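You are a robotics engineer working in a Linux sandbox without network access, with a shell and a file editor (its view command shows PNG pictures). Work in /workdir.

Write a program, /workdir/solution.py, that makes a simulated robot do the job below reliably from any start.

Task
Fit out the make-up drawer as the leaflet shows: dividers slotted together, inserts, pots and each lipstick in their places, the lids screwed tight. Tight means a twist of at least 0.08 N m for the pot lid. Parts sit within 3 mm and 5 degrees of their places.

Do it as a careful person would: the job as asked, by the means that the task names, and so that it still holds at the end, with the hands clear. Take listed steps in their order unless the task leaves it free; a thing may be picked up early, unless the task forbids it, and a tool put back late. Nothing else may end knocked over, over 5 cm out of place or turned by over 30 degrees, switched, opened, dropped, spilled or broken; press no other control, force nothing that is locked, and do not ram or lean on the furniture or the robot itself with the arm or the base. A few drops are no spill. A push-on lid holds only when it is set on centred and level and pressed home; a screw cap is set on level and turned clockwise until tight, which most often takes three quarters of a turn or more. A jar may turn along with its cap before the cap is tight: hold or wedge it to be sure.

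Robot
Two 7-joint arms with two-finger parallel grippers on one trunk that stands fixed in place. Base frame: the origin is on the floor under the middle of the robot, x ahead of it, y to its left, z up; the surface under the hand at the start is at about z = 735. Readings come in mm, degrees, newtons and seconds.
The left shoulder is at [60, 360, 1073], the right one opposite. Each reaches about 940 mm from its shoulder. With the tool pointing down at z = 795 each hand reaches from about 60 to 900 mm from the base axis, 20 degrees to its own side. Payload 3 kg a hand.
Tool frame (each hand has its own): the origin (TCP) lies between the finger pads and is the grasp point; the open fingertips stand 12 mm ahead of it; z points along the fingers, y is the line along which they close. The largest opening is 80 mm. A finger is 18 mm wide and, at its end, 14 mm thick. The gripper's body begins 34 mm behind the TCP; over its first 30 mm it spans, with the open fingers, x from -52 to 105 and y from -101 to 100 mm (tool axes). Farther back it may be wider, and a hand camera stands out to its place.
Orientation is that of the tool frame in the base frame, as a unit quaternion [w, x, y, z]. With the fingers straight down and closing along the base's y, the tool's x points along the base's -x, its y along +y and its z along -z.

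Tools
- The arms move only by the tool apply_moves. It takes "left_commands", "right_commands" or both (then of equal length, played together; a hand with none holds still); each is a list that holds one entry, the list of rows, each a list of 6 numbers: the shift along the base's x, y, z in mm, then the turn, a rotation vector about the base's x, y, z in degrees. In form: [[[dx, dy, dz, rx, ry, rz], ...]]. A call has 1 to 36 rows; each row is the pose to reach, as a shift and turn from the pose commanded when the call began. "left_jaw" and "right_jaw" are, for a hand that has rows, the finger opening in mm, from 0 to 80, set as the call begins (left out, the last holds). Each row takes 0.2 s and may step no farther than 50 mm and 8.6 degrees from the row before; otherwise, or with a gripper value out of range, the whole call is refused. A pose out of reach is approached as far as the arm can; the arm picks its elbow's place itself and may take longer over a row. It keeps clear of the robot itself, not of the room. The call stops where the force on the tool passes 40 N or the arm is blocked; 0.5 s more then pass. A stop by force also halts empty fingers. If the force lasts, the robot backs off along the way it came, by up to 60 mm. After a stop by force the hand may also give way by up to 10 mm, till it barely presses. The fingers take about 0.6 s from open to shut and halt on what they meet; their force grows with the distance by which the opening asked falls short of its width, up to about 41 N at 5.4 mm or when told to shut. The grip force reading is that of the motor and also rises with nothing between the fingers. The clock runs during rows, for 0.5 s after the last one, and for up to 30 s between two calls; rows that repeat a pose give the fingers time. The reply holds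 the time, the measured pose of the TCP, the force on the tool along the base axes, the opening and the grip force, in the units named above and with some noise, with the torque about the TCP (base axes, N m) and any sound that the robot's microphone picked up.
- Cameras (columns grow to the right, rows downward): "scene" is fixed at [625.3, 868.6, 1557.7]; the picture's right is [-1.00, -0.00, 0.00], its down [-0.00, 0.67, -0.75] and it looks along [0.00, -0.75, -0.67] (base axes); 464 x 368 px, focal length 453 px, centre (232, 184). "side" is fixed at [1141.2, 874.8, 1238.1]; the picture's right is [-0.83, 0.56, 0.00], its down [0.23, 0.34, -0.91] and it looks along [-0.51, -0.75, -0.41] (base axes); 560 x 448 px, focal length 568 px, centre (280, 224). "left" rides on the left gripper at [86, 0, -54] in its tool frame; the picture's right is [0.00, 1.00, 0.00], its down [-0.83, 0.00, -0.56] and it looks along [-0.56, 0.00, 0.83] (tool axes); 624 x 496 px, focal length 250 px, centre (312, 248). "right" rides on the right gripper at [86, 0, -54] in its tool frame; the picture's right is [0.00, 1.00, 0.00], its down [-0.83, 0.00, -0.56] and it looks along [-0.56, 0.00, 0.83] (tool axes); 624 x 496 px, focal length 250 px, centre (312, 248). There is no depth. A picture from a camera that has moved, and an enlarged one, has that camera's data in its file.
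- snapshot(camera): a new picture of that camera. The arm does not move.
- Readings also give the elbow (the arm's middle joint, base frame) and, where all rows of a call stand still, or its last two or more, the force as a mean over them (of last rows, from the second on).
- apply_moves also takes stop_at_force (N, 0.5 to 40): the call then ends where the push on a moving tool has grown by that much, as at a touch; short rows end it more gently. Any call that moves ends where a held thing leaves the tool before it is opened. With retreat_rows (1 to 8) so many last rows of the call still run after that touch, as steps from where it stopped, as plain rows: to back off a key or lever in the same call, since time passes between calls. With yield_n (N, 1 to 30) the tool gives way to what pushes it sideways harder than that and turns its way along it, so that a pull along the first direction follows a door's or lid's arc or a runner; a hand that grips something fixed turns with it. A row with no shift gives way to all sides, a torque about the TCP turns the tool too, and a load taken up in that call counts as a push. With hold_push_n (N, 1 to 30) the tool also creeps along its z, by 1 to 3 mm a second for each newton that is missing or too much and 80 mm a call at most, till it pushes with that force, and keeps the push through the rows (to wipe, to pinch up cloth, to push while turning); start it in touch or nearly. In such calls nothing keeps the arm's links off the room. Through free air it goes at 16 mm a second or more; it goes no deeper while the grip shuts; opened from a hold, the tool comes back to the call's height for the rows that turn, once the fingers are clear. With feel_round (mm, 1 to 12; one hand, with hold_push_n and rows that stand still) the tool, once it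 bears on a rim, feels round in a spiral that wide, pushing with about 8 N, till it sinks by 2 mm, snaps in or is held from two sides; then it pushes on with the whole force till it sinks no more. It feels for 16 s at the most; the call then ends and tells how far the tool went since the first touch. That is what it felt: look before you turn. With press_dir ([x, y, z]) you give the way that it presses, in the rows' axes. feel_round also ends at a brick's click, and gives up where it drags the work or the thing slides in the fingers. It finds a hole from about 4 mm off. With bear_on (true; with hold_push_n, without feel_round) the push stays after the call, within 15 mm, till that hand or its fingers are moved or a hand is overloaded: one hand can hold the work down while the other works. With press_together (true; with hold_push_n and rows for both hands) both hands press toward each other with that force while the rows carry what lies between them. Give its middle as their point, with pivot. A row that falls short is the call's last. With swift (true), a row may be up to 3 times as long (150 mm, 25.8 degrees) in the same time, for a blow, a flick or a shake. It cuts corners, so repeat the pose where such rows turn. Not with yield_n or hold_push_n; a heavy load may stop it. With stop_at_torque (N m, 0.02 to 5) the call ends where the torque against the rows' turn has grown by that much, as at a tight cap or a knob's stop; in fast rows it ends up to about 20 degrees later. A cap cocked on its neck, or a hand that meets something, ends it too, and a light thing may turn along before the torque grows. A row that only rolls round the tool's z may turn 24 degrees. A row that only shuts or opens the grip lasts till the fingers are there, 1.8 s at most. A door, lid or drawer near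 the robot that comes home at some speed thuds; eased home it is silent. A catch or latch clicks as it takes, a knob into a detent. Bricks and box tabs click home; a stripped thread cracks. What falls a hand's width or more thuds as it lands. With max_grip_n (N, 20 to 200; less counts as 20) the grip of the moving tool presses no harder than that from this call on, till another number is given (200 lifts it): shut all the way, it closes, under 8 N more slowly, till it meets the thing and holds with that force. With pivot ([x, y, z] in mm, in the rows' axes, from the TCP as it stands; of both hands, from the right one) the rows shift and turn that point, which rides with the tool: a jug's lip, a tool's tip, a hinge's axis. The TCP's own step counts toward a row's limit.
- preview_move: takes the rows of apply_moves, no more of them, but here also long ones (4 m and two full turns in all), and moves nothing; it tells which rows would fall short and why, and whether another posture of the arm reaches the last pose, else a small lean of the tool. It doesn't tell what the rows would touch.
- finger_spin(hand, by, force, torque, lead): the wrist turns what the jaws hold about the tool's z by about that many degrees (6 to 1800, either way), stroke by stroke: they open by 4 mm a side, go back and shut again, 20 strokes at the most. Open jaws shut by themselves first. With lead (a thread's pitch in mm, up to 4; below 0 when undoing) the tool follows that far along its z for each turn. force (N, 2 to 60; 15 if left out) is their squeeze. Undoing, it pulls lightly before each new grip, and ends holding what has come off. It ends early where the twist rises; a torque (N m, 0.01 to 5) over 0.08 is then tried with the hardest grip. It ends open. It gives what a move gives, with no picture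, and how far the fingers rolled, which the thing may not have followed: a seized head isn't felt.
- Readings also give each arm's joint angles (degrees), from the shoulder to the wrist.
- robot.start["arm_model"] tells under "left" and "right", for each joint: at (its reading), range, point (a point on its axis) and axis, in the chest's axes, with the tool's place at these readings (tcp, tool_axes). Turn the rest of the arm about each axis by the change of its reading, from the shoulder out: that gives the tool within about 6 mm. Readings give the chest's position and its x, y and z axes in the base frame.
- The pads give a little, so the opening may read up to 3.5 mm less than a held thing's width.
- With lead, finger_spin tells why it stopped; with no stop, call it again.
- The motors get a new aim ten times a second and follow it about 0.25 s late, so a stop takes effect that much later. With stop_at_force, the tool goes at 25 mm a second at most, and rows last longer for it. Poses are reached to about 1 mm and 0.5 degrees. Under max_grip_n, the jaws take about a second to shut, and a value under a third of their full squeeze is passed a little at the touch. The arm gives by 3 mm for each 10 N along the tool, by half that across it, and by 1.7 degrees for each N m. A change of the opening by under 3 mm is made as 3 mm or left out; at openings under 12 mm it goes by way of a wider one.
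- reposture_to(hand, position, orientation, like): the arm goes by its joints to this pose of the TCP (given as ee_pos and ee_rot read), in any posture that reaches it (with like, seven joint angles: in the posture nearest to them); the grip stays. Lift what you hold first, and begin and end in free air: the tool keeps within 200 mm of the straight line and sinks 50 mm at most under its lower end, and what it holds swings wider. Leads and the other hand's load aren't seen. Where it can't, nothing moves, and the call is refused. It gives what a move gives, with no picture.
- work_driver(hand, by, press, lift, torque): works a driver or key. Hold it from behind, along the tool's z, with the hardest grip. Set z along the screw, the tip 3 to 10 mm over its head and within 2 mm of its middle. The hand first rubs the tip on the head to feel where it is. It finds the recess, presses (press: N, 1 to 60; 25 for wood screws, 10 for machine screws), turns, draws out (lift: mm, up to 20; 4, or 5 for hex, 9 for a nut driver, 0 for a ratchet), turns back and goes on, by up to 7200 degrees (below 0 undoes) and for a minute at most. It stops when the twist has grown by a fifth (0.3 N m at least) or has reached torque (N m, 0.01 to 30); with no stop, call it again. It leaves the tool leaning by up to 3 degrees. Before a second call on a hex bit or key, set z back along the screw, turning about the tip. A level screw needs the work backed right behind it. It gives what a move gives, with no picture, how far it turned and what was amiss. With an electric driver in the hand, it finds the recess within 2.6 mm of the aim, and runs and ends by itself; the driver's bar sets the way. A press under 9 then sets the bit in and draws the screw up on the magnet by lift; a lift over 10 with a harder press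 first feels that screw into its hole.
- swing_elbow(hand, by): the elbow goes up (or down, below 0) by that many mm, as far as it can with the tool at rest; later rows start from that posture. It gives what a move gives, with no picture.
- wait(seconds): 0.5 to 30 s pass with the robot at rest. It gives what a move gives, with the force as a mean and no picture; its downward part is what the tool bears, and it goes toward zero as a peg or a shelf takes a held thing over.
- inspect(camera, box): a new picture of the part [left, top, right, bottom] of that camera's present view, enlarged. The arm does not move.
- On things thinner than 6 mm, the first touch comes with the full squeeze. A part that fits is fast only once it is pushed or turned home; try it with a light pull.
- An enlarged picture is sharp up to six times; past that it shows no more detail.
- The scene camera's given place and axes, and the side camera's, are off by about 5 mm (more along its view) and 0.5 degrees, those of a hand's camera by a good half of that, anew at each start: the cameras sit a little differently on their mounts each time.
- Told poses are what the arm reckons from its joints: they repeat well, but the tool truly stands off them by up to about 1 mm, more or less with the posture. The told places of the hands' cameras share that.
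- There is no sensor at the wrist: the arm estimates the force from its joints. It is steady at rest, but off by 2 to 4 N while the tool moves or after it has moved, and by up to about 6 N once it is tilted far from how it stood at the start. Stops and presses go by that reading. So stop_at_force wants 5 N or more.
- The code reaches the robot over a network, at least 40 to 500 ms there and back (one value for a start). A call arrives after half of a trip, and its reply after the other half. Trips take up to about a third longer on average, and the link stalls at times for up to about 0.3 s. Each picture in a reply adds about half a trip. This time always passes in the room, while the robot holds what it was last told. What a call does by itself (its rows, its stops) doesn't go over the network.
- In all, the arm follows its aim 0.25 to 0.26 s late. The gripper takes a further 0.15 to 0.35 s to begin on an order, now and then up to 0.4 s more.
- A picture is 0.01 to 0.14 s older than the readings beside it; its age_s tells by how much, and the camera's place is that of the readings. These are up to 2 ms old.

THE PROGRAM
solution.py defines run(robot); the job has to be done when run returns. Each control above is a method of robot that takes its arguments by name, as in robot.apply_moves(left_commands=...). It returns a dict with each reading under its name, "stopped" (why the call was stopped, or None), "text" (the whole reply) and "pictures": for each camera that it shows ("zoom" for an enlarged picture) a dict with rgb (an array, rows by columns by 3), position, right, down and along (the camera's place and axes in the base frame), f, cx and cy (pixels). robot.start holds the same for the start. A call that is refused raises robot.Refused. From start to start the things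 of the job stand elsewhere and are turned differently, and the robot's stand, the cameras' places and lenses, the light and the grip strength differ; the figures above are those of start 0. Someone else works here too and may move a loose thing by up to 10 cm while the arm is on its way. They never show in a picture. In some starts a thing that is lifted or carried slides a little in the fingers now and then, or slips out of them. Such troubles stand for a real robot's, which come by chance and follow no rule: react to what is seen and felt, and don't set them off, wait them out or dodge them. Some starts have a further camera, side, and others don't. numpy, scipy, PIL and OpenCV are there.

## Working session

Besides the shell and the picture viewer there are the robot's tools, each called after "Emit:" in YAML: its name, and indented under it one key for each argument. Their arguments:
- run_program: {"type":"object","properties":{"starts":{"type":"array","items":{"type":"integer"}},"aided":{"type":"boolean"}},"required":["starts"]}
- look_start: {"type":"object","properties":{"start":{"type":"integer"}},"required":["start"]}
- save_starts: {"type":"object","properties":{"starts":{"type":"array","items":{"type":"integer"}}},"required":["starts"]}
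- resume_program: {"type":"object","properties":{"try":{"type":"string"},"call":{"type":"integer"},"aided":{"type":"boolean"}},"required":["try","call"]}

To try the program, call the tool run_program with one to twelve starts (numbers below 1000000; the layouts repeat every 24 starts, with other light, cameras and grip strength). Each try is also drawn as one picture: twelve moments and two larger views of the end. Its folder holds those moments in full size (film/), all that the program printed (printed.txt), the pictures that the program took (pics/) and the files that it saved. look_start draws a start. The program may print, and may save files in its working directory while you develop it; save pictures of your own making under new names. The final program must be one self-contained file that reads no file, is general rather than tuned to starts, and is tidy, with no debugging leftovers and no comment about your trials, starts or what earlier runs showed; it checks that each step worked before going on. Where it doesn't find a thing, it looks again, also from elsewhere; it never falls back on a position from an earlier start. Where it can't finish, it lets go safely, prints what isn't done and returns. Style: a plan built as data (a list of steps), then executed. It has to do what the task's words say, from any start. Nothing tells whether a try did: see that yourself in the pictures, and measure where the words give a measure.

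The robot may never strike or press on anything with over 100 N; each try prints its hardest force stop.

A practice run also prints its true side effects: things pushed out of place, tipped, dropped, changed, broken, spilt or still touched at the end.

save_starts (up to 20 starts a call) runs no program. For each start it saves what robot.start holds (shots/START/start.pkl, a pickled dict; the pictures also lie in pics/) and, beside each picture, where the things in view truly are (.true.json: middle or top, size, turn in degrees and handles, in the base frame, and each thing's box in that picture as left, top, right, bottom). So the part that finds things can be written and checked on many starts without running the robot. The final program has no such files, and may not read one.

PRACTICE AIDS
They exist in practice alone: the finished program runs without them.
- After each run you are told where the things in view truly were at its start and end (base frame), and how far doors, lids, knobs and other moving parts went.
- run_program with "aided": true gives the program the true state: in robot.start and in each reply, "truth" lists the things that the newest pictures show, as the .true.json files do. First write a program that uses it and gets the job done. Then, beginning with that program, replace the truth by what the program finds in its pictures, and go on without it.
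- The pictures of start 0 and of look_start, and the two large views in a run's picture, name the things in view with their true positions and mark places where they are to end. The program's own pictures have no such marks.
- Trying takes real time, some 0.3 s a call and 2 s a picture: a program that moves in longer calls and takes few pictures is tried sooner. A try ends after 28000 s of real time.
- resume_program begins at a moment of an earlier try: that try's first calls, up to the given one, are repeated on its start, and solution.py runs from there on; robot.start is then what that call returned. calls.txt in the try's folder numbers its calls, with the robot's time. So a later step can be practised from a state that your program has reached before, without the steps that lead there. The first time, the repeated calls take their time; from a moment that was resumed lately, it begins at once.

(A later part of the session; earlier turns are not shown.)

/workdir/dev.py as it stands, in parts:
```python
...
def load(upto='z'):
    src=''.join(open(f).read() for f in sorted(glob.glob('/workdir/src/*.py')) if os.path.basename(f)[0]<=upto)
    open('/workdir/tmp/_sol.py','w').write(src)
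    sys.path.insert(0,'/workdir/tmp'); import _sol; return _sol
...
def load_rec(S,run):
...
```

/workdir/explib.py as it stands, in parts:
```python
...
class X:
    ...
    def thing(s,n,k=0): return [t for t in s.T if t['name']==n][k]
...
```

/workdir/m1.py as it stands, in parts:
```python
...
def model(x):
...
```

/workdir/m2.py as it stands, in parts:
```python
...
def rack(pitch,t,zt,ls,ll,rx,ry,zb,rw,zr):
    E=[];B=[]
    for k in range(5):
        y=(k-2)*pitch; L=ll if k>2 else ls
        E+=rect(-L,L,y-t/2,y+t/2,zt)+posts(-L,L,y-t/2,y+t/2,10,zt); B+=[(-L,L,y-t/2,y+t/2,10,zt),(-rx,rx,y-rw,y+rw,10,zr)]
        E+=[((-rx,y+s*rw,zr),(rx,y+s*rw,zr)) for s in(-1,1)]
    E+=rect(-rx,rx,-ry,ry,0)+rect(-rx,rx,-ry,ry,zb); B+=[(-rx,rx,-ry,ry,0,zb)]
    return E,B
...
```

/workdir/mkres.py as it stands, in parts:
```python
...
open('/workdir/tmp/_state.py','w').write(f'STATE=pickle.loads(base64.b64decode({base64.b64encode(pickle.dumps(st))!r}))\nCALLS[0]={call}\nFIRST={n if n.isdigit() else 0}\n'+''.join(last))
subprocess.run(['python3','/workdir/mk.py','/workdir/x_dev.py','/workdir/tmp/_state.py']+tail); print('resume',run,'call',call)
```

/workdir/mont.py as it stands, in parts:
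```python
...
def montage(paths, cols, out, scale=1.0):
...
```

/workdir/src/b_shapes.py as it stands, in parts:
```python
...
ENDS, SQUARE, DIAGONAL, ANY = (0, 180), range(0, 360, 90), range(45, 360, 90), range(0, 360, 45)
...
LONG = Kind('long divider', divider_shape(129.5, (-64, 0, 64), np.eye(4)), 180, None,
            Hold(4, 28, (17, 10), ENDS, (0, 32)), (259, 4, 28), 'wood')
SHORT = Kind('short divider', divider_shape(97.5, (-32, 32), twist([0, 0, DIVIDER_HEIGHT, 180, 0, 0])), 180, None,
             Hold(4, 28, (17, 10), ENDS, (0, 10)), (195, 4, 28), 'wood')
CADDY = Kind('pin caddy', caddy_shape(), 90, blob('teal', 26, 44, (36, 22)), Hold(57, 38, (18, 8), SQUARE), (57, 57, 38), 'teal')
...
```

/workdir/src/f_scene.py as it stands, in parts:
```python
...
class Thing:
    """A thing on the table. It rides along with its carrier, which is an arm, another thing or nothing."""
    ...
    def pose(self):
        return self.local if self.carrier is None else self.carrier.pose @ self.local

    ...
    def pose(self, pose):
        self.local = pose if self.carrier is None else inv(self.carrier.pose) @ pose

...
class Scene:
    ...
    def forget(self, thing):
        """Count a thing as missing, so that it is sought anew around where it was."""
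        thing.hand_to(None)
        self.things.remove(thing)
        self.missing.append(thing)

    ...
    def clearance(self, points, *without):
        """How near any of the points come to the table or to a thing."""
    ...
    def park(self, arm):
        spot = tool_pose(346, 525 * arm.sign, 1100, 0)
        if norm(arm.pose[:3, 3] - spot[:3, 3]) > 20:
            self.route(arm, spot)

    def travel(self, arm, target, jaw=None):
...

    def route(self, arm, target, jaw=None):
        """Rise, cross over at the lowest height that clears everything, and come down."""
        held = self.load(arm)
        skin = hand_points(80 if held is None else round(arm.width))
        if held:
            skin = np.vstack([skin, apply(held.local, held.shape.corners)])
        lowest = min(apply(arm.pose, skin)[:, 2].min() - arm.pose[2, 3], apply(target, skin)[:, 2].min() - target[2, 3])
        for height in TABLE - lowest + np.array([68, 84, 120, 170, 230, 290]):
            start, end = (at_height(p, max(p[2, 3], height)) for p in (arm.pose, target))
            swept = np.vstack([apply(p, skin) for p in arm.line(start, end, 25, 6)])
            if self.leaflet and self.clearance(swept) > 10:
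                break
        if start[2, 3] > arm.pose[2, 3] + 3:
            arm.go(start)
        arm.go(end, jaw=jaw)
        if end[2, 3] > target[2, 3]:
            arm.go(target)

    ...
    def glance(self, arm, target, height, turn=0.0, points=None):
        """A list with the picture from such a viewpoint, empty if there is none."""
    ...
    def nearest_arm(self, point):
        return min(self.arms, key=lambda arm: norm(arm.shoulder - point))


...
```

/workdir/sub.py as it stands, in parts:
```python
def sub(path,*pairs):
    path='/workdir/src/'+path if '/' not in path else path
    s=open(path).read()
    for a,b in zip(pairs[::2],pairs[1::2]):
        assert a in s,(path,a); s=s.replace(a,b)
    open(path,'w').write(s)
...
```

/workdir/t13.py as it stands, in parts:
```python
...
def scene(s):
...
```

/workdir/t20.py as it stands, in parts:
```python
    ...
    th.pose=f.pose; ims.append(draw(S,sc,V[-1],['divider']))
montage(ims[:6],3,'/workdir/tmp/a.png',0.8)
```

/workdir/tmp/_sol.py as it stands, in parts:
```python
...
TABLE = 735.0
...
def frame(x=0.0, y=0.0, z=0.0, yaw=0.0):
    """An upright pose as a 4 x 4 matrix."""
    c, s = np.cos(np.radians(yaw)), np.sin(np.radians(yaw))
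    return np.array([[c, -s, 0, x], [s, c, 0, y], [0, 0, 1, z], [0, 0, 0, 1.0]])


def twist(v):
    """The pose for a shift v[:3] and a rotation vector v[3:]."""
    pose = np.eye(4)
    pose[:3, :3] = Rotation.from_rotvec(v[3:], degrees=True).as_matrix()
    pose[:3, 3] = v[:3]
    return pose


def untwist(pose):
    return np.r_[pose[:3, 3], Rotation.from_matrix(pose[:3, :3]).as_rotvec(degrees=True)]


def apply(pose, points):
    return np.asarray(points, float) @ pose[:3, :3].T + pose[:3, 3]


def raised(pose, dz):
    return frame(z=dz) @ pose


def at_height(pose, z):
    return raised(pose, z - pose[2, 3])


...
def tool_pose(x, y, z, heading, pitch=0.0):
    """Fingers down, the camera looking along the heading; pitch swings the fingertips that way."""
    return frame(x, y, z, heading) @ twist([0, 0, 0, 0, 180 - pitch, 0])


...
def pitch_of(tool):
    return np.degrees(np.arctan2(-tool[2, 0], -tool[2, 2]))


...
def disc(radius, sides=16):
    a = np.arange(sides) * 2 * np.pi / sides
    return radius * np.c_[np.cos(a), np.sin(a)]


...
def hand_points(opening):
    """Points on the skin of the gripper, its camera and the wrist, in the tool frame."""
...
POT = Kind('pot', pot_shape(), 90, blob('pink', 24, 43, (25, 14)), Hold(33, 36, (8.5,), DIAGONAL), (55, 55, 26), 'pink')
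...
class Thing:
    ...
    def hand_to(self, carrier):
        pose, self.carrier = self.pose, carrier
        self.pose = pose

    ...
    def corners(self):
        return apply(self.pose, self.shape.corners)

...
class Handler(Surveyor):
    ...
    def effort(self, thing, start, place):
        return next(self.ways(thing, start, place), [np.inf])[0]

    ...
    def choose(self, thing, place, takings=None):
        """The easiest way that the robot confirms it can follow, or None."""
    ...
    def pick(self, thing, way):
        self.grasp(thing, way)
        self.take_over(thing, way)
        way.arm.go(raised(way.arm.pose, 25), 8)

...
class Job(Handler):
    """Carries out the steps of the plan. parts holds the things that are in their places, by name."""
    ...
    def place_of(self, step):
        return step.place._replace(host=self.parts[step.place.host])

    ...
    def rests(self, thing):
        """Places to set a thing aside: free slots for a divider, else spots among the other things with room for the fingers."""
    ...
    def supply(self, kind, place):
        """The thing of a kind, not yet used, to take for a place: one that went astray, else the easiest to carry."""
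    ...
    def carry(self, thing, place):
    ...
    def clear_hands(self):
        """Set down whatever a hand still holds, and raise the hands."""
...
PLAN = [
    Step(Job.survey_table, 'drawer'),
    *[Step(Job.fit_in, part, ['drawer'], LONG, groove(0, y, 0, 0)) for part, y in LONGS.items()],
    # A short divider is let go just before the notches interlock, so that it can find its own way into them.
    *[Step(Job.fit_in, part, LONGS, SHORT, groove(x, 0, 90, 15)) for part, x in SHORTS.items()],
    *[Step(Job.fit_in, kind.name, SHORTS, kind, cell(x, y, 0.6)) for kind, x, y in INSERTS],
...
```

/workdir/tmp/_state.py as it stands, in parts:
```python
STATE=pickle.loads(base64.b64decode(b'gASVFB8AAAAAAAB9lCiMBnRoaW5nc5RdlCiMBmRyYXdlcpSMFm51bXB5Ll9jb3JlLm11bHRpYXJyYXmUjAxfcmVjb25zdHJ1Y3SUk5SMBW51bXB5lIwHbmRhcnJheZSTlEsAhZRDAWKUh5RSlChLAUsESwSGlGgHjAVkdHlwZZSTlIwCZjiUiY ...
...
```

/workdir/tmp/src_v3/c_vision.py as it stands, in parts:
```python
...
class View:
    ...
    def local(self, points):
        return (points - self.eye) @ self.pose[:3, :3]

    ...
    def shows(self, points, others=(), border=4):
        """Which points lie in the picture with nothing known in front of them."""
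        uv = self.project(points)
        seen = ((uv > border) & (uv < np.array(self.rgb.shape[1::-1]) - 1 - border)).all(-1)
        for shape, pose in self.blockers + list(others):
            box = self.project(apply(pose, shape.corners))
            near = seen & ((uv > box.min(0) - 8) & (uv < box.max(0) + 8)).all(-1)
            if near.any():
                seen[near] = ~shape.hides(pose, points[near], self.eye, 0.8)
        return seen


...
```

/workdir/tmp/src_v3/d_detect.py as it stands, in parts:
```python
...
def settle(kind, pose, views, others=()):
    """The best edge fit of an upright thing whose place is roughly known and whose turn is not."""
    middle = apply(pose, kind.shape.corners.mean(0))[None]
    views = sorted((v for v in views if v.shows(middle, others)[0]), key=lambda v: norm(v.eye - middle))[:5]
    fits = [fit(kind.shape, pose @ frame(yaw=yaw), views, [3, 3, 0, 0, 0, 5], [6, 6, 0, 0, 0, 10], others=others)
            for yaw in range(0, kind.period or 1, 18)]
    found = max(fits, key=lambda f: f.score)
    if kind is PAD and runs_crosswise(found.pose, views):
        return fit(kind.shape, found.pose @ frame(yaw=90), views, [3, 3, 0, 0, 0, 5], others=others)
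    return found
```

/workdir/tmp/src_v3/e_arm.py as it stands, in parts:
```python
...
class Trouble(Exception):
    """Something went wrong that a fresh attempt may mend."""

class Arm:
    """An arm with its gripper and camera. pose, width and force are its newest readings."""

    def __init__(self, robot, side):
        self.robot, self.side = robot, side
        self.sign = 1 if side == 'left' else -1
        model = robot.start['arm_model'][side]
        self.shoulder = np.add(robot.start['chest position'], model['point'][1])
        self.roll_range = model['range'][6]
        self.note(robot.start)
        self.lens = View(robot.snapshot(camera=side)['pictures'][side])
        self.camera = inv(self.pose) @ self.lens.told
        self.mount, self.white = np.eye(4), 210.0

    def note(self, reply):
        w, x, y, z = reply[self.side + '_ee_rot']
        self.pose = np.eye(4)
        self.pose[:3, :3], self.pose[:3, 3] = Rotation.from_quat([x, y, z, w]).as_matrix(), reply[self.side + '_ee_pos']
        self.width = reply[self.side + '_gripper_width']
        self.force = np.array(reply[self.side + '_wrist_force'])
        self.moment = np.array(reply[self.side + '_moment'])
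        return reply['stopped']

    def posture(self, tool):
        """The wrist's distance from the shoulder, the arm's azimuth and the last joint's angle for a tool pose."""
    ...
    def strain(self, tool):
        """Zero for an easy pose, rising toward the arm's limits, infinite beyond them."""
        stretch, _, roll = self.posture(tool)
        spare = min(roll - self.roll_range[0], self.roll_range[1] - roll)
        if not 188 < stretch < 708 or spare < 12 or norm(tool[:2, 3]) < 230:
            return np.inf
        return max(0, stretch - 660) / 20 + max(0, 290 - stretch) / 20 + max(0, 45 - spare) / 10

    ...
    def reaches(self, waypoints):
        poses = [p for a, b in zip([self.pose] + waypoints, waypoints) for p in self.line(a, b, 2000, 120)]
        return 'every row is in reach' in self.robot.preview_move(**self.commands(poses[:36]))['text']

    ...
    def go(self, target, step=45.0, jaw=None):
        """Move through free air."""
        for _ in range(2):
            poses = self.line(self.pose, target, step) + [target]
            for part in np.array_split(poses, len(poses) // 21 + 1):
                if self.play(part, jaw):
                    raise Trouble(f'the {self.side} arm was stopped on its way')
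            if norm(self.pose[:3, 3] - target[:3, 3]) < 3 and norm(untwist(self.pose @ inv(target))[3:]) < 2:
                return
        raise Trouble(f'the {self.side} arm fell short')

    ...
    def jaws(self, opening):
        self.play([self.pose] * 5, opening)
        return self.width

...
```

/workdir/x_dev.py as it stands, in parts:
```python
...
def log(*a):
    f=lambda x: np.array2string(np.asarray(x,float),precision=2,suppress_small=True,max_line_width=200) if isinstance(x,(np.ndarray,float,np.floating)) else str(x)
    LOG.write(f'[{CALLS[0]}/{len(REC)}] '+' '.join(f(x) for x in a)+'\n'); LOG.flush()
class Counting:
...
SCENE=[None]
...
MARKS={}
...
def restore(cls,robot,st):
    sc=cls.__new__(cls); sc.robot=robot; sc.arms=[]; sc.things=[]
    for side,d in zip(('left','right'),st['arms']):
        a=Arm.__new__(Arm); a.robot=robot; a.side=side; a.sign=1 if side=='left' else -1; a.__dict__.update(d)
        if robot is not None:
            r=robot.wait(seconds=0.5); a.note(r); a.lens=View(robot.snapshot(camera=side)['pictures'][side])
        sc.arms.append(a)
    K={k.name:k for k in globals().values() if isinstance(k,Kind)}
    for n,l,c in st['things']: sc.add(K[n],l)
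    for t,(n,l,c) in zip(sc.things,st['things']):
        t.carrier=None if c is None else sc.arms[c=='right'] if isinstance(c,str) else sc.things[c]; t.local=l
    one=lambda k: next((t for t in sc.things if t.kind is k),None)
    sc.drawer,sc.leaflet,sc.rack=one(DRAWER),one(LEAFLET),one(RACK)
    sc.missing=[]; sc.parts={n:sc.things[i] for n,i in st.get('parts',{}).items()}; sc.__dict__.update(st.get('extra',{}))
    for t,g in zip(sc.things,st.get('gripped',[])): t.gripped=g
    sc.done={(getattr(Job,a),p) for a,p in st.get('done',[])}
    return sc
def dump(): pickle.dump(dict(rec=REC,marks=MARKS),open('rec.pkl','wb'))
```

```bash
cd /workdir; cut -c1-170 runs/038_start32/log.txt | head -16; grep -n "way " runs/037_start32/log.txt | cut -c1-150
```

```text
[569/0] {'left': {'at': [6.06, 2.05, 4.77, 114.37, -0.27, 63.53, 10.8], 'range': [[-164.0, 164.0], [-99.0, 99.0], [-164.0, 164.0], [6.0, 174.0], [-164.0, 164.0], [-33.0, 
[570/0] play 19 want [ 346. -525. 1100.] 0 0 got [ 345.3 -524.4 1100. ] 0 0 [337. -30. -30.] [-70.8, -50.3, 33.7, 150.5, 26.0, 76.3, -54.5] | 
[571/0] way pot left cost 3.81 at [-0.69  0.69 40.81] pitch -7 stretch [372, 689] 47 36. 0.
[572/0] play 15 want [325.02 233.47 967.39] -108 -4 got [325.2 233.5 967.4] -108 -4 [231. -28. -80.] [67.9, -50.4, -46.1, 167.6, -43.1, 62.0, -49.4] | 
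[573/0] play 15 want [305.21 -37.76 844.31] -209 -7 got [304.9 -37.6 844.4] -209 -7 [ 359.  -60. -149.] [163.8, -34.4, -111.6, 141.7, -67.0, 36.9, -102.7] | 
[574/1] relook pot [-0.45 -0.48  0.   -0.   -0.   -2.21] 0.98 248
[576/2] play 4 want [304.94 -38.32 796.31] -211 -7 got [305.8 -38.1 796.1] -211 -7 [ 367.  -60. -151.] [163.7, -51.5, -113.5, 138.4, -85.7, 46.8, -95.5] | 
[577/3] relook pot [-0.02 -0.03  0.   -0.    0.   -0.04] 0.96 248
[578/3] play 7 want [304.93 -38.35 775.81] -211 -7 got [305.8 -38.2 775.8] -211 -7 [ 372.  -60. -151.] [164.0, -57.0, -114.7, 137.1, -90.9, 49.6, -94.3] | 
[578/3] grip pot [ 0.66 -0.58  0.09  0.19  0.2   0.19]
[579/3] play 5 want [305.8 -38.2 775.8] -211 -7 got [305.9 -38.2 775.8] -211 -7 [ 372.  -60. -151.] [164.0, -57.0, -114.7, 137.1, -90.9, 49.6, -94.3] | 
[580/3] play 6 want [305.9 -38.2 800.8] -211 -7 got [305.3 -38.1 801.1] -211 -7 [ 366.  -60. -151.] [159.7, -58.7, -108.9, 138.6, -89.2, 54.1, -95.9] | 
[581/3] play 4 want [305.3  -38.1  859.96] -211 -7 got [305.  -38.3 859.5] -211 -7 [ 358.  -60. -151.] [153.6, -55.1, -99.1, 140.8, -80.5, 57.0, -100.0] | 
[582/3] play 14 want [795.    70.67 859.96] -180 -7 got [785.8  68.9 859.5] -181 -7 [ 679.  -22. -158.] [163.8, -91.6, -90.1, 64.8, -96.6, 84.3, -131.9] | time: 852.1 lef
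[583/3] play 3 want [795.    70.67 859.96] -180 -7 got [785.5  68.5 859.9] -181 -7 [ 679.  -22. -158.] [163.7, -91.6, -90.0, 64.8, -96.6, 84.3, -131.9] | time: 853.0 left
[583/3] Traceback (most recent call last):
6:[76/22] way short divider left cost 4.95 at [-0.92  0.   25.11] pitch 14 stretch [673] 13. None None
13:[88/26] way long divider left cost 5.58 at [-32.46   0.    24.31] pitch 7 stretch [702, 667] 13. 13 0.
43:[129/44] way long divider left cost 7.76 at [-32.92   0.    25.11] pitch 14 stretch [700, 623] 13. 13 10.
61:[158/54] way short divider left cost 3.13 at [-10.    0.   23.3] pitch 0 stretch [703, 636] 13. 13 15.
85:[194/68] way short divider left cost 3.65 at [-10.46   0.    24.31] pitch 7 stretch [693, 591] 13. 13 15.
112:[233/84] way short divider left cost 4.35 at [-10.46   0.    24.31] pitch 7 stretch [706, 573] 13. 13 15.
130:[263/94] way pin caddy left cost 1.75 at [ 0.   0.  32.3] pitch 0 stretch [583, 572] 71 65 10.
158:[294/109] way ring pad left cost 2.89 at [ 0.  -0.  28.3] pitch 0 stretch [506, 609] 71 65 14.
185:[326/124] way lipstick stand right cost 7.17 at [-0.   -0.4  31.31] pitch -7 stretch [559, 705] 71 65 12.
204:[354/135] way red lipstick left cost 1.96 at [ 0.   0.  43.3] pitch 0 stretch [343, 679] 30 24 0.
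237:[393/154] way orange lipstick left cost 1.41 at [ 0.  -0.  43.3] pitch 0 stretch [441, 673] 30 24 4.
250:[415/160] way orange lipstick right cost 2.28 at [-0.34  0.   44.31] pitch 7 stretch [417, 671] 30 24 4.
271:[442/171] way black lipstick left cost 3.3 at [ 0.34 -0.   44.31] pitch 7 stretch [488, 679] 30 24 0.
279:[460/177] way black lipstick left cost 3.26 at [ 0.    0.34 44.31] pitch 7 stretch [484, 679] 30 24 0.
287:[478/183] way black lipstick left cost 3.31 at [ 0.34 -0.   44.31] pitch 7 stretch [487, 679] 30 24 0.
295:[496/189] way black lipstick left cost 3.27 at [ 0.    0.34 44.31] pitch 7 stretch [484, 679] 30 24 0.
303:[514/195] way black lipstick left cost 3.27 at [ 0.34 -0.   44.31] pitch 7 stretch [484, 679] 30 24 0.
312:[531/201] way blue lipstick right cost 2. at [-0.   0.  43.3] pitch 0 stretch [468, 699] 30 24 0.
342:[567/218] way pot left cost 3.81 at [-0.69  0.69 40.81] pitch -7 stretch [372, 689] 47 36. 0.
350:[617/224] way pot right cost 9.16 at [-2.67  2.67 42.59] pitch -28 stretch [342, 703] 47 41 12.
358:[633/229] TROUBLE back left pot the pot met something on its way down
364:[650/233] way pot left cost 4.02 at [-0.69  0.69 40.81] pitch 7 stretch [580, 688] 47 36. 0.
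370:[665/238] TROUBLE back left pot the pot met something on its way down
376:[680/242] way pot left cost 2.91 at [-0.69  0.69 40.81] pitch 7 stretch [616, 689] 47 36. 0.
384:[695/247] TROUBLE back left pot the pot met something on its way down
389:[713/250] way pot left cost 3.86 at [-0.69  0.69 40.81] pitch 7 stretch [586, 689] 47 36. 0.
397:[728/255] TROUBLE back left pot the pot met something on its way down
404:[743/259] way pot left cost 0.55 at [-0.   0.  39.8] pitch 0 stretch [640, 656] 47 36. 0.
423:[769/270] way pot right cost 8.19 at [-2.04  2.04 42.21] pitch -21 stretch [444, 697] 47 41 14.
440:[797/281] way pot right cost 0.46 at [ 0.  -0.  39.8] pitch 0 stretch [590, 559] 47 36. 0.
457:[822/292] way lid right cost 1.28 at [ 0.   5.  14.8] pitch 0 stretch [543, 590] 49. 43. 0.
525:[948/329] way lid left cost 2.14 at [-0.  -5.  14.8] pitch 0 stretch [440, 597] 49. 43. 0.
596:[1104/368] way lid left cost 1.48 at [ 3.54 -3.54 14.8 ] pitch 0 stretch [430, 535] 49. 43. 0.
```

```bash
cd /workdir; ls runs; grep -H -B3 "left the tool" runs/0{2[6-9],3}*/log.txt | grep -E "left the tool|grip " | cut -c1-230
```

```text
003_start12
004_start12
005_start12
006_start0
006_start1
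006_start10
006_start11
006_start2
006_start3
006_start4
006_start5
006_start6
006_start7
006_start8
006_start9
007_start12
008_start12
009_start12
010_start12
011_start0
012_start0
013_start0
013_start12
013_start2
014_start0
014_start1
014_start10
014_start12
014_start13
014_start2
014_start6
014_start7
015_start12
016_start12
017_start12
018_start12
019_start12
020_start12
021_start12
022_start12
023_start12
024_start12
025_start12
026_start12
027_start2
028_start0
028_start14
029_start14
030_start25
030_start26
030_start27
030_start32
031_start27
032_start27
033_start27
034_start27
035_start27
036_start27
037_start26
037_start32
038_start32
runs/028_start0/log.txt-[82/25] grip long divider 3.1 [-0.56 -0.83  0.02  0.37  0.33  0.02]
runs/028_start0/log.txt:[83/25]    stopped: stopped in row 6 (left hand): the held thing left the tool; the commanded pose is now the measured one
runs/028_start14/log.txt-[370/146] grip blue lipstick 16.1 [ 0.22 -0.3  -0.1  -0.16 -0.02 -0.18]
runs/028_start14/log.txt:[372/146]    stopped: stopped in row 3 (left hand): the held thing left the tool; the commanded pose is now the measured one
runs/028_start14/log.txt-[598/220] grip pot 30.7 [-0.41  0.67 -0.4   0.21 -0.08  0.29]
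runs/028_start14/log.txt:[601/220]    stopped: stopped in row 4 (left hand): the held thing left the tool; the commanded pose is now the measured one
runs/028_start14/log.txt-[648/238] grip pot 30.7 [-0.55 -0.24 -0.44 -0.19  0.04  0.26]
runs/028_start14/log.txt:[649/238]    stopped: stopped in row 6 (left hand): the held thing left the tool; the commanded pose is now the measured one
runs/028_start14/log.txt-[670/245] grip pot 30.7 [-1.02 -0.28 -1.   -0.18 -0.22  0.01]
runs/028_start14/log.txt:[672/245]    stopped: stopped in row 4 (left hand): the held thing left the tool; the commanded pose is now the measured one
runs/028_start14/log.txt-[721/263] grip lid 39. [ 0.22 -0.69 -0.5  -0.22  0.26 -0.18]
runs/028_start14/log.txt:[723/263]    stopped: stopped in row 3 (left hand): the held thing left the tool; the commanded pose is now the measured one
runs/029_start14/log.txt:[255/11]    stopped: stopped in row 6 (left hand): the held thing left the tool; the commanded pose is now the measured one
runs/029_start14/log.txt-[327/29] grip pin caddy 56.4 [-0.11 -0.73 -0.3  -0.25  0.03  0.19]
runs/029_start14/log.txt:[330/29]    stopped: stopped in row 6 (left hand): the held thing left the tool; the commanded pose is now the measured one
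runs/029_start14/log.txt-[438/55] grip pin caddy 56.7 [-0.57  0.33  0.2  -0.41 -0.08 -0.1 ]
runs/029_start14/log.txt:[441/55]    stopped: stopped in row 5 (left hand): the held thing left the tool; the commanded pose is now the measured one
runs/037_start32/log.txt-[399/157] grip orange lipstick [ 1.13  0.38 -0.6  -0.04  0.11  0.08]
runs/037_start32/log.txt:[401/157]    stopped: stopped in row 6 (left hand): the held thing left the tool; the commanded pose is now the measured one
runs/037_start32/log.txt:[699/247]    stopped: stopped in row 3 (left hand): the held thing left the tool; the commanded pose is now the measured one
```

```bash
cd /workdir; cp -r src tmp/src_v4; python3 - <<'EOF'
from sub import *
sub('b_shapes.py','(17, 10), ENDS, (0, 32))','(17, 10), ENDS, (45,))','(17, 10), ENDS, (0, 10))','(17, 10), ENDS, (12,))')
sub('c_vision.py',"""        seen = ((uv > border) & (uv < np.array(self.rgb.shape[1::-1]) - 1 - border)).all(-1)
""","""        seen = ((uv > border) & (uv < np.array(self.rgb.shape[1::-1]) - 1 - border)).all(-1) & (self.local(points)[:, 2] > 14)
""")
sub('d_detect.py',"""    middle = apply(pose, kind.shape.corners.mean(0))[None]
    views = sorted((v for v in views if v.shows(middle, others)[0]), key=lambda v: norm(v.eye - middle))[:5]
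""","""    corners = apply(pose, kind.shape.corners)
    views = sorted((v for v in views if v.shows(corners, others).mean() > 0.2), key=lambda v: norm(v.eye - corners.mean(0)))[:5]
""")
sub('e_arm.py',"""class Arm:
""","""class FellShort(Trouble):
    \"\"\"An arm did not get to a pose from the posture that it was in.\"\"\"


class Arm:
""","""        self.roll_range = model['range'][6]
""","""        self.roll_range, self.easy_joints = model['range'][6], model['at']
""","""        self.moment = np.array(reply[self.side + '_moment'])
""","""        self.elbow = np.array(reply[self.side + '_elbow'])
""","raise Trouble(f'the {self.side} arm fell short')","""raise FellShort(f'the {self.side} arm fell short')

    def raise_elbow(self):
        \"\"\"Bring the elbow back up if turning the hand has swung it far out.\"\"\"
        azimuth = self.posture(self.pose)[1]
        if abs(apply(inv(frame(*self.shoulder, azimuth)), self.elbow)[1]) > 150:
            before = self.elbow
            self.note(self.robot.swing_elbow(hand=self.side, by=300))
            log('elbow', self.side, before, self.elbow)

    def unwind(self, spot):
        \"\"\"Go as near as can be to a spot in the open, and take up an easy posture there.\"\"\"
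        for target in (at_height(self.pose, spot[2, 3]), spot):
            with suppress(FellShort):
                self.go(target)
        x, y, z, w = Rotation.from_matrix(spot[:3, :3]).as_quat()
        self.note(self.robot.reposture_to(hand=self.side, position=spot[:3, 3].tolist(), orientation=[w, x, y, z],
                                          like=self.easy_joints))""")
EOF
python3 t13.py 0 1 2 3 4 5 6 7 8 9 10 11 12 13 14 15 16 17 18 19 20 21 22 23
```

```text
0  l10p21o46 NONE l4d15 l6d15 l9p28d15 l3d10 r4d14 l4d12 l2 l2d4 l3 l5d14 l3 l1 l2 .[l280/0][l280/0][l280/0][l280/0] 4s
1  l6o45 l9o45d10 l4d15 l4d15 l4d15 l3d10 r3d14 l5d12 l3 l4d4 l4 r6d14 l7p21d14 r1 l2 .[l96/14][l280/0][l280/0][l280/0] 4s
2  NONE NONE r2d15 r3d15 NONE r7p-21d10 r7p-21d14 r3d12 r1 r2d4 r1 r12p-28d14 r10p-28d14 r11p-28d14 r11p-28d14 .[r280/0][r280/0][r280/0][r280/0] 3s
3  l3o45 l5o45d6 l2d15 l2d15 l3d15 l3d10 l4d14 NONE l1 l3d4 l2 l4d14 l3 r1 l2 .[l280/0][l280/0][l280/0][l280/0] 3s
4  l8o45 NONE l3d15 l4d15 l6d15 l3d10 r3d14 l6d12 l1 l2d4 l2 l4d14 l3 l1 l1 .[l280/0][l280/0][l280/0][l280/0] 3s
5  l9o45 l11p21o47d6 l4d15 l4d15 l5d15 l3d10 l3d14 r4d12 r3 r2d4 r3 r4d14 r8p28d12 r2 l1 .[r72/14][l280/0][l280/0][l280/0] 4s
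6  l3o45 l4o45d6 l2d15 l2d15 l2d15 l3d10 l3d14 l3d12 l1 l2d4 l1 l4d14 l1 l1 l2 .[l280/0][l280/0][l280/0][l280/0] 2s
7  l5o45 l5o45d6 l3d15 l4d15 l4d15 l3d10 r3d14 r7d12 l4 l5d4 l5 r5d14 l8p28d12 r1 r8p21d14 .[l88/20][l280/0][l280/0][l280/0] 4s
8  l11p28o46 NONE l4d15 l5d15 l10p28d15 l3d10 r4d14 r7d12 l2 l2d4 l3 r5d14 l4 r1 l2 .[l152/7][l280/0][l280/0][l280/0] 4s
9  l7o45 l9o45d10 l4d15 l5d15 l6d15 l3d10 r3d14 l5d12 l2 l2d4 l3 l5d14 l4 l1 r7d12 .[l280/0][l280/0][l280/0][l280/0] 4s
10  l4o45 l6o45d6 l2d15 l2d15 l2d15 l4d10 r3d14 r7d12 l3 r3d4 l4 r5d14 l7p28d12 r1 l2 .[l72/14][l280/0][l280/0][l280/0] 4s
11  l6o45 l9o45d10 l3d15 l4d15 l5d15 l3d10 l3d14 NONE l2 l2d4 l3 l5d14 l4 r1 l2 .[l136/7][l280/0][l280/0][l280/0] 3s
12  l3o45 l4o45d6 l2d15 l2d15 l2d15 l3d10 l4d14 l5 l5p-28 l2d4 l1 l9p-28d14 l1 l2 l2 .[l280/0][l280/0][l280/0][l280/0] 2s
13  l8o45 l13p28o48d10 l3d15 l4d15 l6d15 l3d10 l3d14 l7d12 l2 l2d4 l3 l5d14 l4 l1 l3 .[l80/7][l280/0][l280/0][l280/0] 3s
14  l3o45 l4o45d6 l2d15 l2d15 l2d15 l3d10 l4d14 l4d12 l4 l2d4 l1 l5d14 l1 l2 l3 .[l280/0][l280/0][l280/0][l280/0] 2s
15  l7o45 l9o45d10 l3d15 l4d15 l4d15 r4d10 l3d14 r7d12 l3 r4d4 l5 r6d14 l7p-28d12 r1 l1 .[l96/14][l280/0][l280/0][l280/0] 4s
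16  l6o45 l8o45d8 l3d15 l3d15 l4d15 l3d10 r3d14 l11d12 l4 l4d4 l5 r7d14 l8p28d12 r1 l2 .[l72/17][l280/0][l280/0][l280/0] 4s
17  l6o45 l8o45d8 l4d15 l4d15 l5d15 l3d10 r4d14 r8d12 l5 l2d4 l3 l5d14 l3 r1 l2 .[l280/0][l280/0][l280/0][l280/0] 3s
18  l3o45 l4o45d6 l2d15 l2d15 l2d15 l3d10 l4d14 l3d12 l1 l3d4 l3 l3d14 l1 l2 l1 .[l280/0][l280/0][l280/0][l280/0] 2s
19  l3o45 l4o45d6 l2d15 l2d15 l2d15 l3d10 l5d14 l3d12 l5p-28 l2d4 l1 l3d14 l2 l1 l2 .[l280/0][l280/0][l280/0][l280/0] 2s
20  l7o45 l11p21o46d14 l3d15 l4d15 l6d15 l3d10 l4d14 l5d12 l2 r6d4 l3 l5d14 l4 r1 l2 .[l280/0][l280/0][l280/0][l280/0] 3s
21  l9p21o46 NONE l4d15 l5d15 l7d15 l3d10 r3d14 r7d12 l2 l2d4 l3 r5d14 l4 r1 l2 .[l152/7][l280/0][l280/0][l280/0] 4s
22  l9p21o46 NONE l4d15 l5d15 l9p28d15 l3d10 l3d14 l7d12 l1 l2d4 l2 l4d14 l3 r1 l2 .[l280/0][l280/0][l280/0][l280/0] 3s
23  l4o45 l7o45d6 l3d15 l3d15 l3d15 l3d10 l4d14 l4d12 l1 l2d4 l2 l4d14 l3 l1 l2 .[l280/0][l280/0][l280/0][l280/0] 2s
```

```bash
cd /workdir; cat > t16.py <<'EOF'
"""offline plan with fake motions"""
from t13 import *
for s in map(int,sys.argv[1:]):
    j=scene(s); out=[]; t0=time.time(); j.park=lambda a:None; j.seek_missing=lambda:None
    for a in j.arms: a.reaches=lambda w:True
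    def shift(path): out.append('S(%d,%d)'%tuple(np.round(S.untwist(np.linalg.inv(j.rack.pose)@path[-1])[[1,5]]))); j.rack.pose=path[-1]
    def put(t,pl,w):
        c=j.effort(t,t.pose,pl); out.append('%s%.0f'%(w.arm.side[0],c)+('p%d'%round(S.pitch_of(w.grip.pose)) if abs(S.pitch_of(w.grip.pose))>15 else '')+('R' if pl.host in (None,j.rack) else ''))
        t.hand_to(pl.host); t.local=w.goal
    j.shift_rack=shift; j.put=put; j.pick=lambda t,w:None
    for step in S.PLAN[1:(9 if s!=99 else 17)]:
        pl=j.place_of(step); t=j.supply(step.kind,pl)
        try: j.carry(t,pl)
        except S.Trouble as e: out.append('FAIL'); t.hand_to(pl.host); t.local=pl.pose
        j.parts[step.part]=t
    print(s,' '.join(out),'%.0fs'%(time.time()-t0),flush=True)
EOF
python3 t16.py 0 1 2 3 4 5 7 8 9 11 13 15 16 17 20 21 22
```

```text
0 S(-40,24) l5 l7 l4 l5 l5 l3 r4 l4 3s
1 l6 l9 l4 l4 l4 l3 r3 l5 2s
2 S(-32,24) r5 r10 r2 r2 r3 r7p-21 r7p-21 r3 2s
3 l3 l5 l2 l2 l3 l3 l4 r1R l5 39s
4 l8 S(-32,24) l7 l3 l3 l4 l3 r3 l6 4s
5 l9 S(-40,24) l6 l3 l3 l3 l3 l3 r4 4s
7 l5 l5 l3 l4 l4 l3 r3 r7 1s
8 S(-24,24) l6 l8 l4 l5 l5 l3 r4 r7 3s
9 l7 l9 l4 l5 l6 l3 r3 l5 2s
11 l6 S(-16,24) l6 l4 l4 l5 l3 l3 r2R l7 26s
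13 l8 S(-8,24) l7 l4 l5 l5 l3 l3 l7 4s
15 l7 S(-40,24) l5 l2 l2 l3 r4 l3 r7 4s
16 l6 l8 l3 l3 l4 l3 r3 l11 2s
17 l6 l8 l4 l4 l5 l3 r4 r8 2s
20 l7 S(-8,24) l7 l4 l4 l5 l3 l4 l5 4s
21 S(-40,24) l5 l7 l4 l4 l4 l3 r3 r7 3s
22 S(-16,24) l6 l8 l4 l5 l5 l3 l3 l7 3s
```

```bash
cd /workdir; python3 - <<'EOF'
from sub import *
sub('e_arm.py',"""        self.note(robot.start)
""","""        self.parking = tool_pose(346, 525 * self.sign, 1100, 0)
        self.note(robot.start)
""","""    def unwind(self, spot):
        \"\"\"Go as near as can be to a spot in the open, and take up an easy posture there.\"\"\"
        for target in (at_height(self.pose, spot[2, 3]), spot):
""","""    def unwind(self):
        \"\"\"Go as near to the parking spot as can be, and take up an easy posture there.\"\"\"
        spot = self.parking
        for target in (at_height(self.pose, spot[2, 3]), spot):
""")
sub('f_scene.py',"""        spot = tool_pose(346, 525 * arm.sign, 1100, 0)
        if norm(arm.pose[:3, 3] - spot[:3, 3]) > 20:
            self.route(arm, spot)
""","""        if norm(arm.pose[:3, 3] - arm.parking[:3, 3]) > 20:
            self.route(arm, arm.parking)
""","""    def route(self, arm, target, jaw=None):
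""","""    def route(self, arm, target, jaw=None):
        try:
            self.cross(arm, target, jaw)
        except FellShort:
            log('UNWIND', arm.side)
            arm.unwind()
            self.cross(arm, target, jaw)

    def cross(self, arm, target, jaw):
""","""        arm.go(end, jaw=jaw)
""","""        arm.go(end, jaw=jaw)
        arm.raise_elbow()
""")
sub('/workdir/x_dev.py',"a.__dict__.update(d)","a.__dict__.update(d); a.parking=tool_pose(346,525*a.sign,1100,0); a.easy_joints=[10,-17,8,135,3,62,17]")
EOF
cat > x_drop.py <<'EOF'
def drop(job,thing,where,tilt,height,rng):
    way=job.choose(thing,None)
    if way is None: log('no way',thing.kind.name); return
    arm=way.arm
    try:
        job.pick(thing,way)
        if where=='drawer': xy=apply(job.drawer.pose,[rng.uniform(-130,130),rng.uniform(-100,100),0])[:2]
        elif where=='rack': xy=job.rack.pose[:2,3]+rng.uniform(-30,30,2)
        elif where=='free':
            r=[p for p in Job.rests(job,Thing(POT,thing.pose))]; xy=r[rng.integers(len(r))].pose[:2,3] if r else thing.pose[:2,3]
        else: xy=thing.pose[:2,3]+rng.uniform(-15,15,2)
        for _ in range(30):
            a=rng.uniform(0,6.28); P=frame(*(xy-thing.pose[:2,3]))@thing.pose; c=frame(*P[:3,3])
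            P=c@twist([0,0,0,tilt*np.cos(a),tilt*np.sin(a),0])@frame(yaw=rng.uniform(-40,40))@inv(c)@P
            T=P@inv(thing.local); T=raised(T,TABLE+height-apply(P,thing.shape.corners)[:,2].min())
            while job.clearance(np.vstack([apply(T,hand_points(80)),apply(T@thing.local,thing.shape.points)]))<12: T=raised(T,5)
            if arm.strain(T)<np.inf and arm.reaches([raised(T,60),T]): break
            xy=xy*0.98
        job.route(arm,T); arm.jaws(80); job.forget(thing); arm.go(raised(arm.pose,80))
    except Trouble as e:
        log('trouble',e); job.clear_hands()
    job.missing=[]
    c=thing.pose[:3,3]*[1,1,0]+[0,0,TABLE]; a=job.nearest_arm(c); n=len(REC)
    half=110+norm(thing.shape.corners[:,:2],axis=1).max()
    for turn,h in ((0,290),(-50,220),(50,220)): job.glance(a,c,TABLE+h,turn,np.c_[disc(half)+c[:2],np.full(16,TABLE)])
    DROPS.append((thing.kind.name,where,tilt,c,list(range(n,len(REC))))); log('DROP',*DROPS[-1])
DROPS=[]
def run(robot):
    job=restore(Job,Counting(robot),STATE); SCENE[0]=job; rng=np.random.default_rng(SEED)
    K={k.name:k for k in globals().values() if isinstance(k,Kind)}
    try:
        for name,where,tilt,height in TODO:
            sp=[t for t in job.things if t.kind is K[name] and t not in job.parts.values()]
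            if sp: drop(job,min(sp,key=lambda t:job.effort(t,t.pose,None)),where,tilt,height,rng)
        for arm in job.arms: job.park(arm)
    except Exception: log(traceback.format_exc())
    MARKS['drops']=DROPS; dump()
EOF
cat > tmp/todo.py <<'EOF'
SEED=1
TODO=[('short divider','rack',10,45),('short divider','drawer',0,70),('short divider','free',20,60),('red lipstick','up',20,60),('black lipstick','up',20,60),('blue lipstick','drawer',0,70),
('pot','up',60,70),('pot','drawer',0,70),('lid','up',70,90),('lid','drawer',0,70),('pin caddy','up',60,70),('lipstick stand','up',60,70),('ring pad','drawer',0,70),('lid','up',85,100),('pot','up',80,90),('orange lipstick','up',20,60)]
EOF
python3 mkres.py 037_start32 1 tmp/todo.py x_drop.py; ls runs/030_start2[57] runs/031_start27
```

```text
1875 lines
resume 037_start32 call 74
runs/030_start25:
calls.txt
film
film.png
log.txt
pics
printed.txt
rec.pkl
solution.py

runs/030_start27:
calls.txt
film
film.png
log.txt
pics
printed.txt
rec.pkl
solution.py

runs/031_start27:
calls.txt
film
film.png
log.txt
pics
printed.txt
rec.pkl
solution.py
```

Emit:
resume_program:
  try: "037_start32"
  call: 74

```text
start 32: the program ran to its end; ended at 691 s after 404 calls; force stops 0; side effects: none; picture: runs/039_start32/film.png
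truly, at the start (base frame, mm): make-up drawer middle [671.0, 61.0, 769.0], turned -135.0 degrees; long divider middle [944.0, 258.0, 759.0], turned -57.0 degrees; long divider middle [914.0, 239.0, 759.0], turned -57.0 degrees; short divider middle [885.0, 220.0, 759.0], turned -57.0 degrees; short divider middle [855.0, 200.0, 759.0], turned -57.0 degrees; short divider middle [826.0, 181.0, 759.0], turned -57.0 degrees; lipstick stand middle [663.0, -223.0, 755.0], turned 69.0 degrees; ring pad middle [397.0, -117.0, 755.0], turned -58.0 degrees; pin caddy middle [529.0, -111.0, 754.0], turned -171.0 degrees; red lipstick middle [330.0, 38.0, 760.0], turned -164.0 degrees; orange lipstick middle [436.0, -3.0, 760.0], turned -135.0 degrees; black lipstick middle [493.0, -19.0, 760.0], turned 68.0 degrees; blue lipstick middle [405.0, 66.0, 760.0], turned -18.0 degrees; square pot middle [307.0, -38.0, 753.0], turned -166.0 degrees; square pot middle [522.0, -229.0, 753.0], turned 37.0 degrees; square pot middle [441.0, -193.0, 753.0], turned -124.0 degrees
truly, at the end (base frame, mm): make-up drawer middle [671.0, 61.0, 769.0], turned -135.0 degrees; long divider middle [943.0, 257.0, 759.0], turned -57.0 degrees; long divider middle [914.0, 238.0, 759.0], turned -57.0 degrees; short divider middle [865.0, 214.0, 756.0], turned -57.0 degrees; short divider middle [854.0, 199.0, 759.0], turned -57.0 degrees; short divider middle [845.0, 233.0, 757.0], turned -57.0 degrees; lipstick stand middle [665.0, -213.0, 755.0], turned 0.0 degrees; ring pad middle [686.0, -37.0, 772.0], turned -45.0 degrees; pin caddy middle [587.0, -140.0, 754.0], turned 144.0 degrees; red lipstick middle [321.0, 5.0, 743.0], turned 148.0 degrees; orange lipstick middle [396.0, 15.0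, 743.0], turned -78.0 degrees; black lipstick middle [478.0, -93.0, 743.0], turned -83.0 degrees; blue lipstick middle [608.0, 34.0, 766.0], turned 20.0 degrees; square pot middle [362.0, -25.0, 762.0], turned -90.0 degrees; square pot middle [522.0, -229.0, 753.0], turned 37.0 degrees; square pot middle [535.0, -101.0, 753.0], turned -12.0 degrees
```

```bash
cd /workdir; grep -E "DROP|trouble|elbow|UNWIND|stopped|no way|Trace" runs/039_start32/log.txt | cut -c1-170; cat mont.py; cat > t27.py <<'EOF'
from dev import *; S=load()
from mont import montage
d,view,scene=load_rec(S,sys.argv[1])
ims=[]
for k,(name,where,tilt,c,idx) in enumerate(d['marks']['drops']):
    im=np.ascontiguousarray(view(idx[1]).rgb[...,::-1]); cv2.putText(im,f'{k} {name}',(5,24),0,.9,(0,255,255),2); ims.append(im)
montage(ims,4,'/workdir/tmp/a.png',0.75)
EOF
python3 t27.py 039_start32
```

```text
[80/0] elbow right [-124.  -428.  1334.1] [ -94.3 -342.  1359.9]
[104/6] DROP short divider rack 10 [849.81 236.94 735.  ] [3, 4, 5]
[110/9] trouble not where it was: short divider
[120/12] DROP short divider drawer 0 [854.69 199.95 735.  ] [9, 10, 11]
[144/18] DROP short divider free 20 [865.51 214.98 735.  ] [15, 16, 17]
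[168/24] DROP red lipstick up 20 [323.81  46.29 735.  ] [21, 22, 23]
[194/30] DROP black lipstick up 20 [480.84 -23.05 735.  ] [27, 28, 29]
[219/36] DROP blue lipstick drawer 0 [606.77  33.26 735.  ] [33, 34, 35]
[232/39]    stopped: stopped in row 12 (left hand): the held thing left the tool; the commanded pose is now the measured one
[232/39] trouble something slipped out of the left hand
[246/42] DROP pot up 60 [313.89 -29.43 735.  ] [39, 40, 41]
[270/48] DROP pot drawer 0 [627.56  99.31 735.  ] [45, 46, 47]
[294/54] DROP lid up 70 [521.08 176.97 735.  ] [51, 52, 53]
[317/60] DROP lid drawer 0 [630.14 116.41 735.  ] [57, 58, 59]
[334/63] elbow left [-132.9  530.1 1273.9] [ -93.   339.1 1361.1]
[343/66] DROP pin caddy up 60 [ 532.45 -118.56  735.  ] [63, 64, 65]
[355/69]    stopped: stopped in row 16 (right hand): the arm was blocked; the commanded pose is now the measured one
[355/69] trouble the right arm was stopped on its way
[378/76] DROP lipstick stand up 60 [ 664.2  -212.13  735.  ] [73, 74, 75]
[401/82] DROP ring pad drawer 0 [691.09 -26.08 735.  ] [79, 80, 81]
[414/85]    stopped: stopped in row 6 (right hand): the held thing left the tool; the commanded pose is now the measured one
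[414/85] trouble something slipped out of the right hand
[426/88] DROP lid up 85 [454.86 111.82 735.  ] [85, 86, 87]
[444/91] elbow left [-123.   429.8 1335. ] [ -92.9  343.  1361.1]
[453/94] DROP pot up 80 [ 442.08 -197.8   735.  ] [91, 92, 93]
[477/100] DROP orange lipstick up 20 [423.91  -2.04 735.  ] [97, 98, 99]
import sys, cv2, numpy as np
def montage(paths, cols, out, scale=1.0):
    ims=[cv2.imread(p) if isinstance(p,str) else p for p in paths]
    ims=[i for i in ims if i is not None]
    h=max(i.shape[0] for i in ims); w=max(i.shape[1] for i in ims)
    rows=(len(ims)+cols-1)//cols
    M=np.zeros((rows*h,cols*w,3),np.uint8)
    for k,i in enumerate(ims):
        M[(k//cols)*h:(k//cols)*h+i.shape[0],(k%cols)*w:(k%cols)*w+i.shape[1]]=i
    if scale!=1: M=cv2.resize(M,None,fx=scale,fy=scale,interpolation=cv2.INTER_AREA if scale<1 else cv2.INTER_CUBIC)
    cv2.imwrite(out,M)
if __name__=='__main__':
    montage(sys.argv[4:],int(sys.argv[2]),sys.argv[1],float(sys.argv[3]))
```

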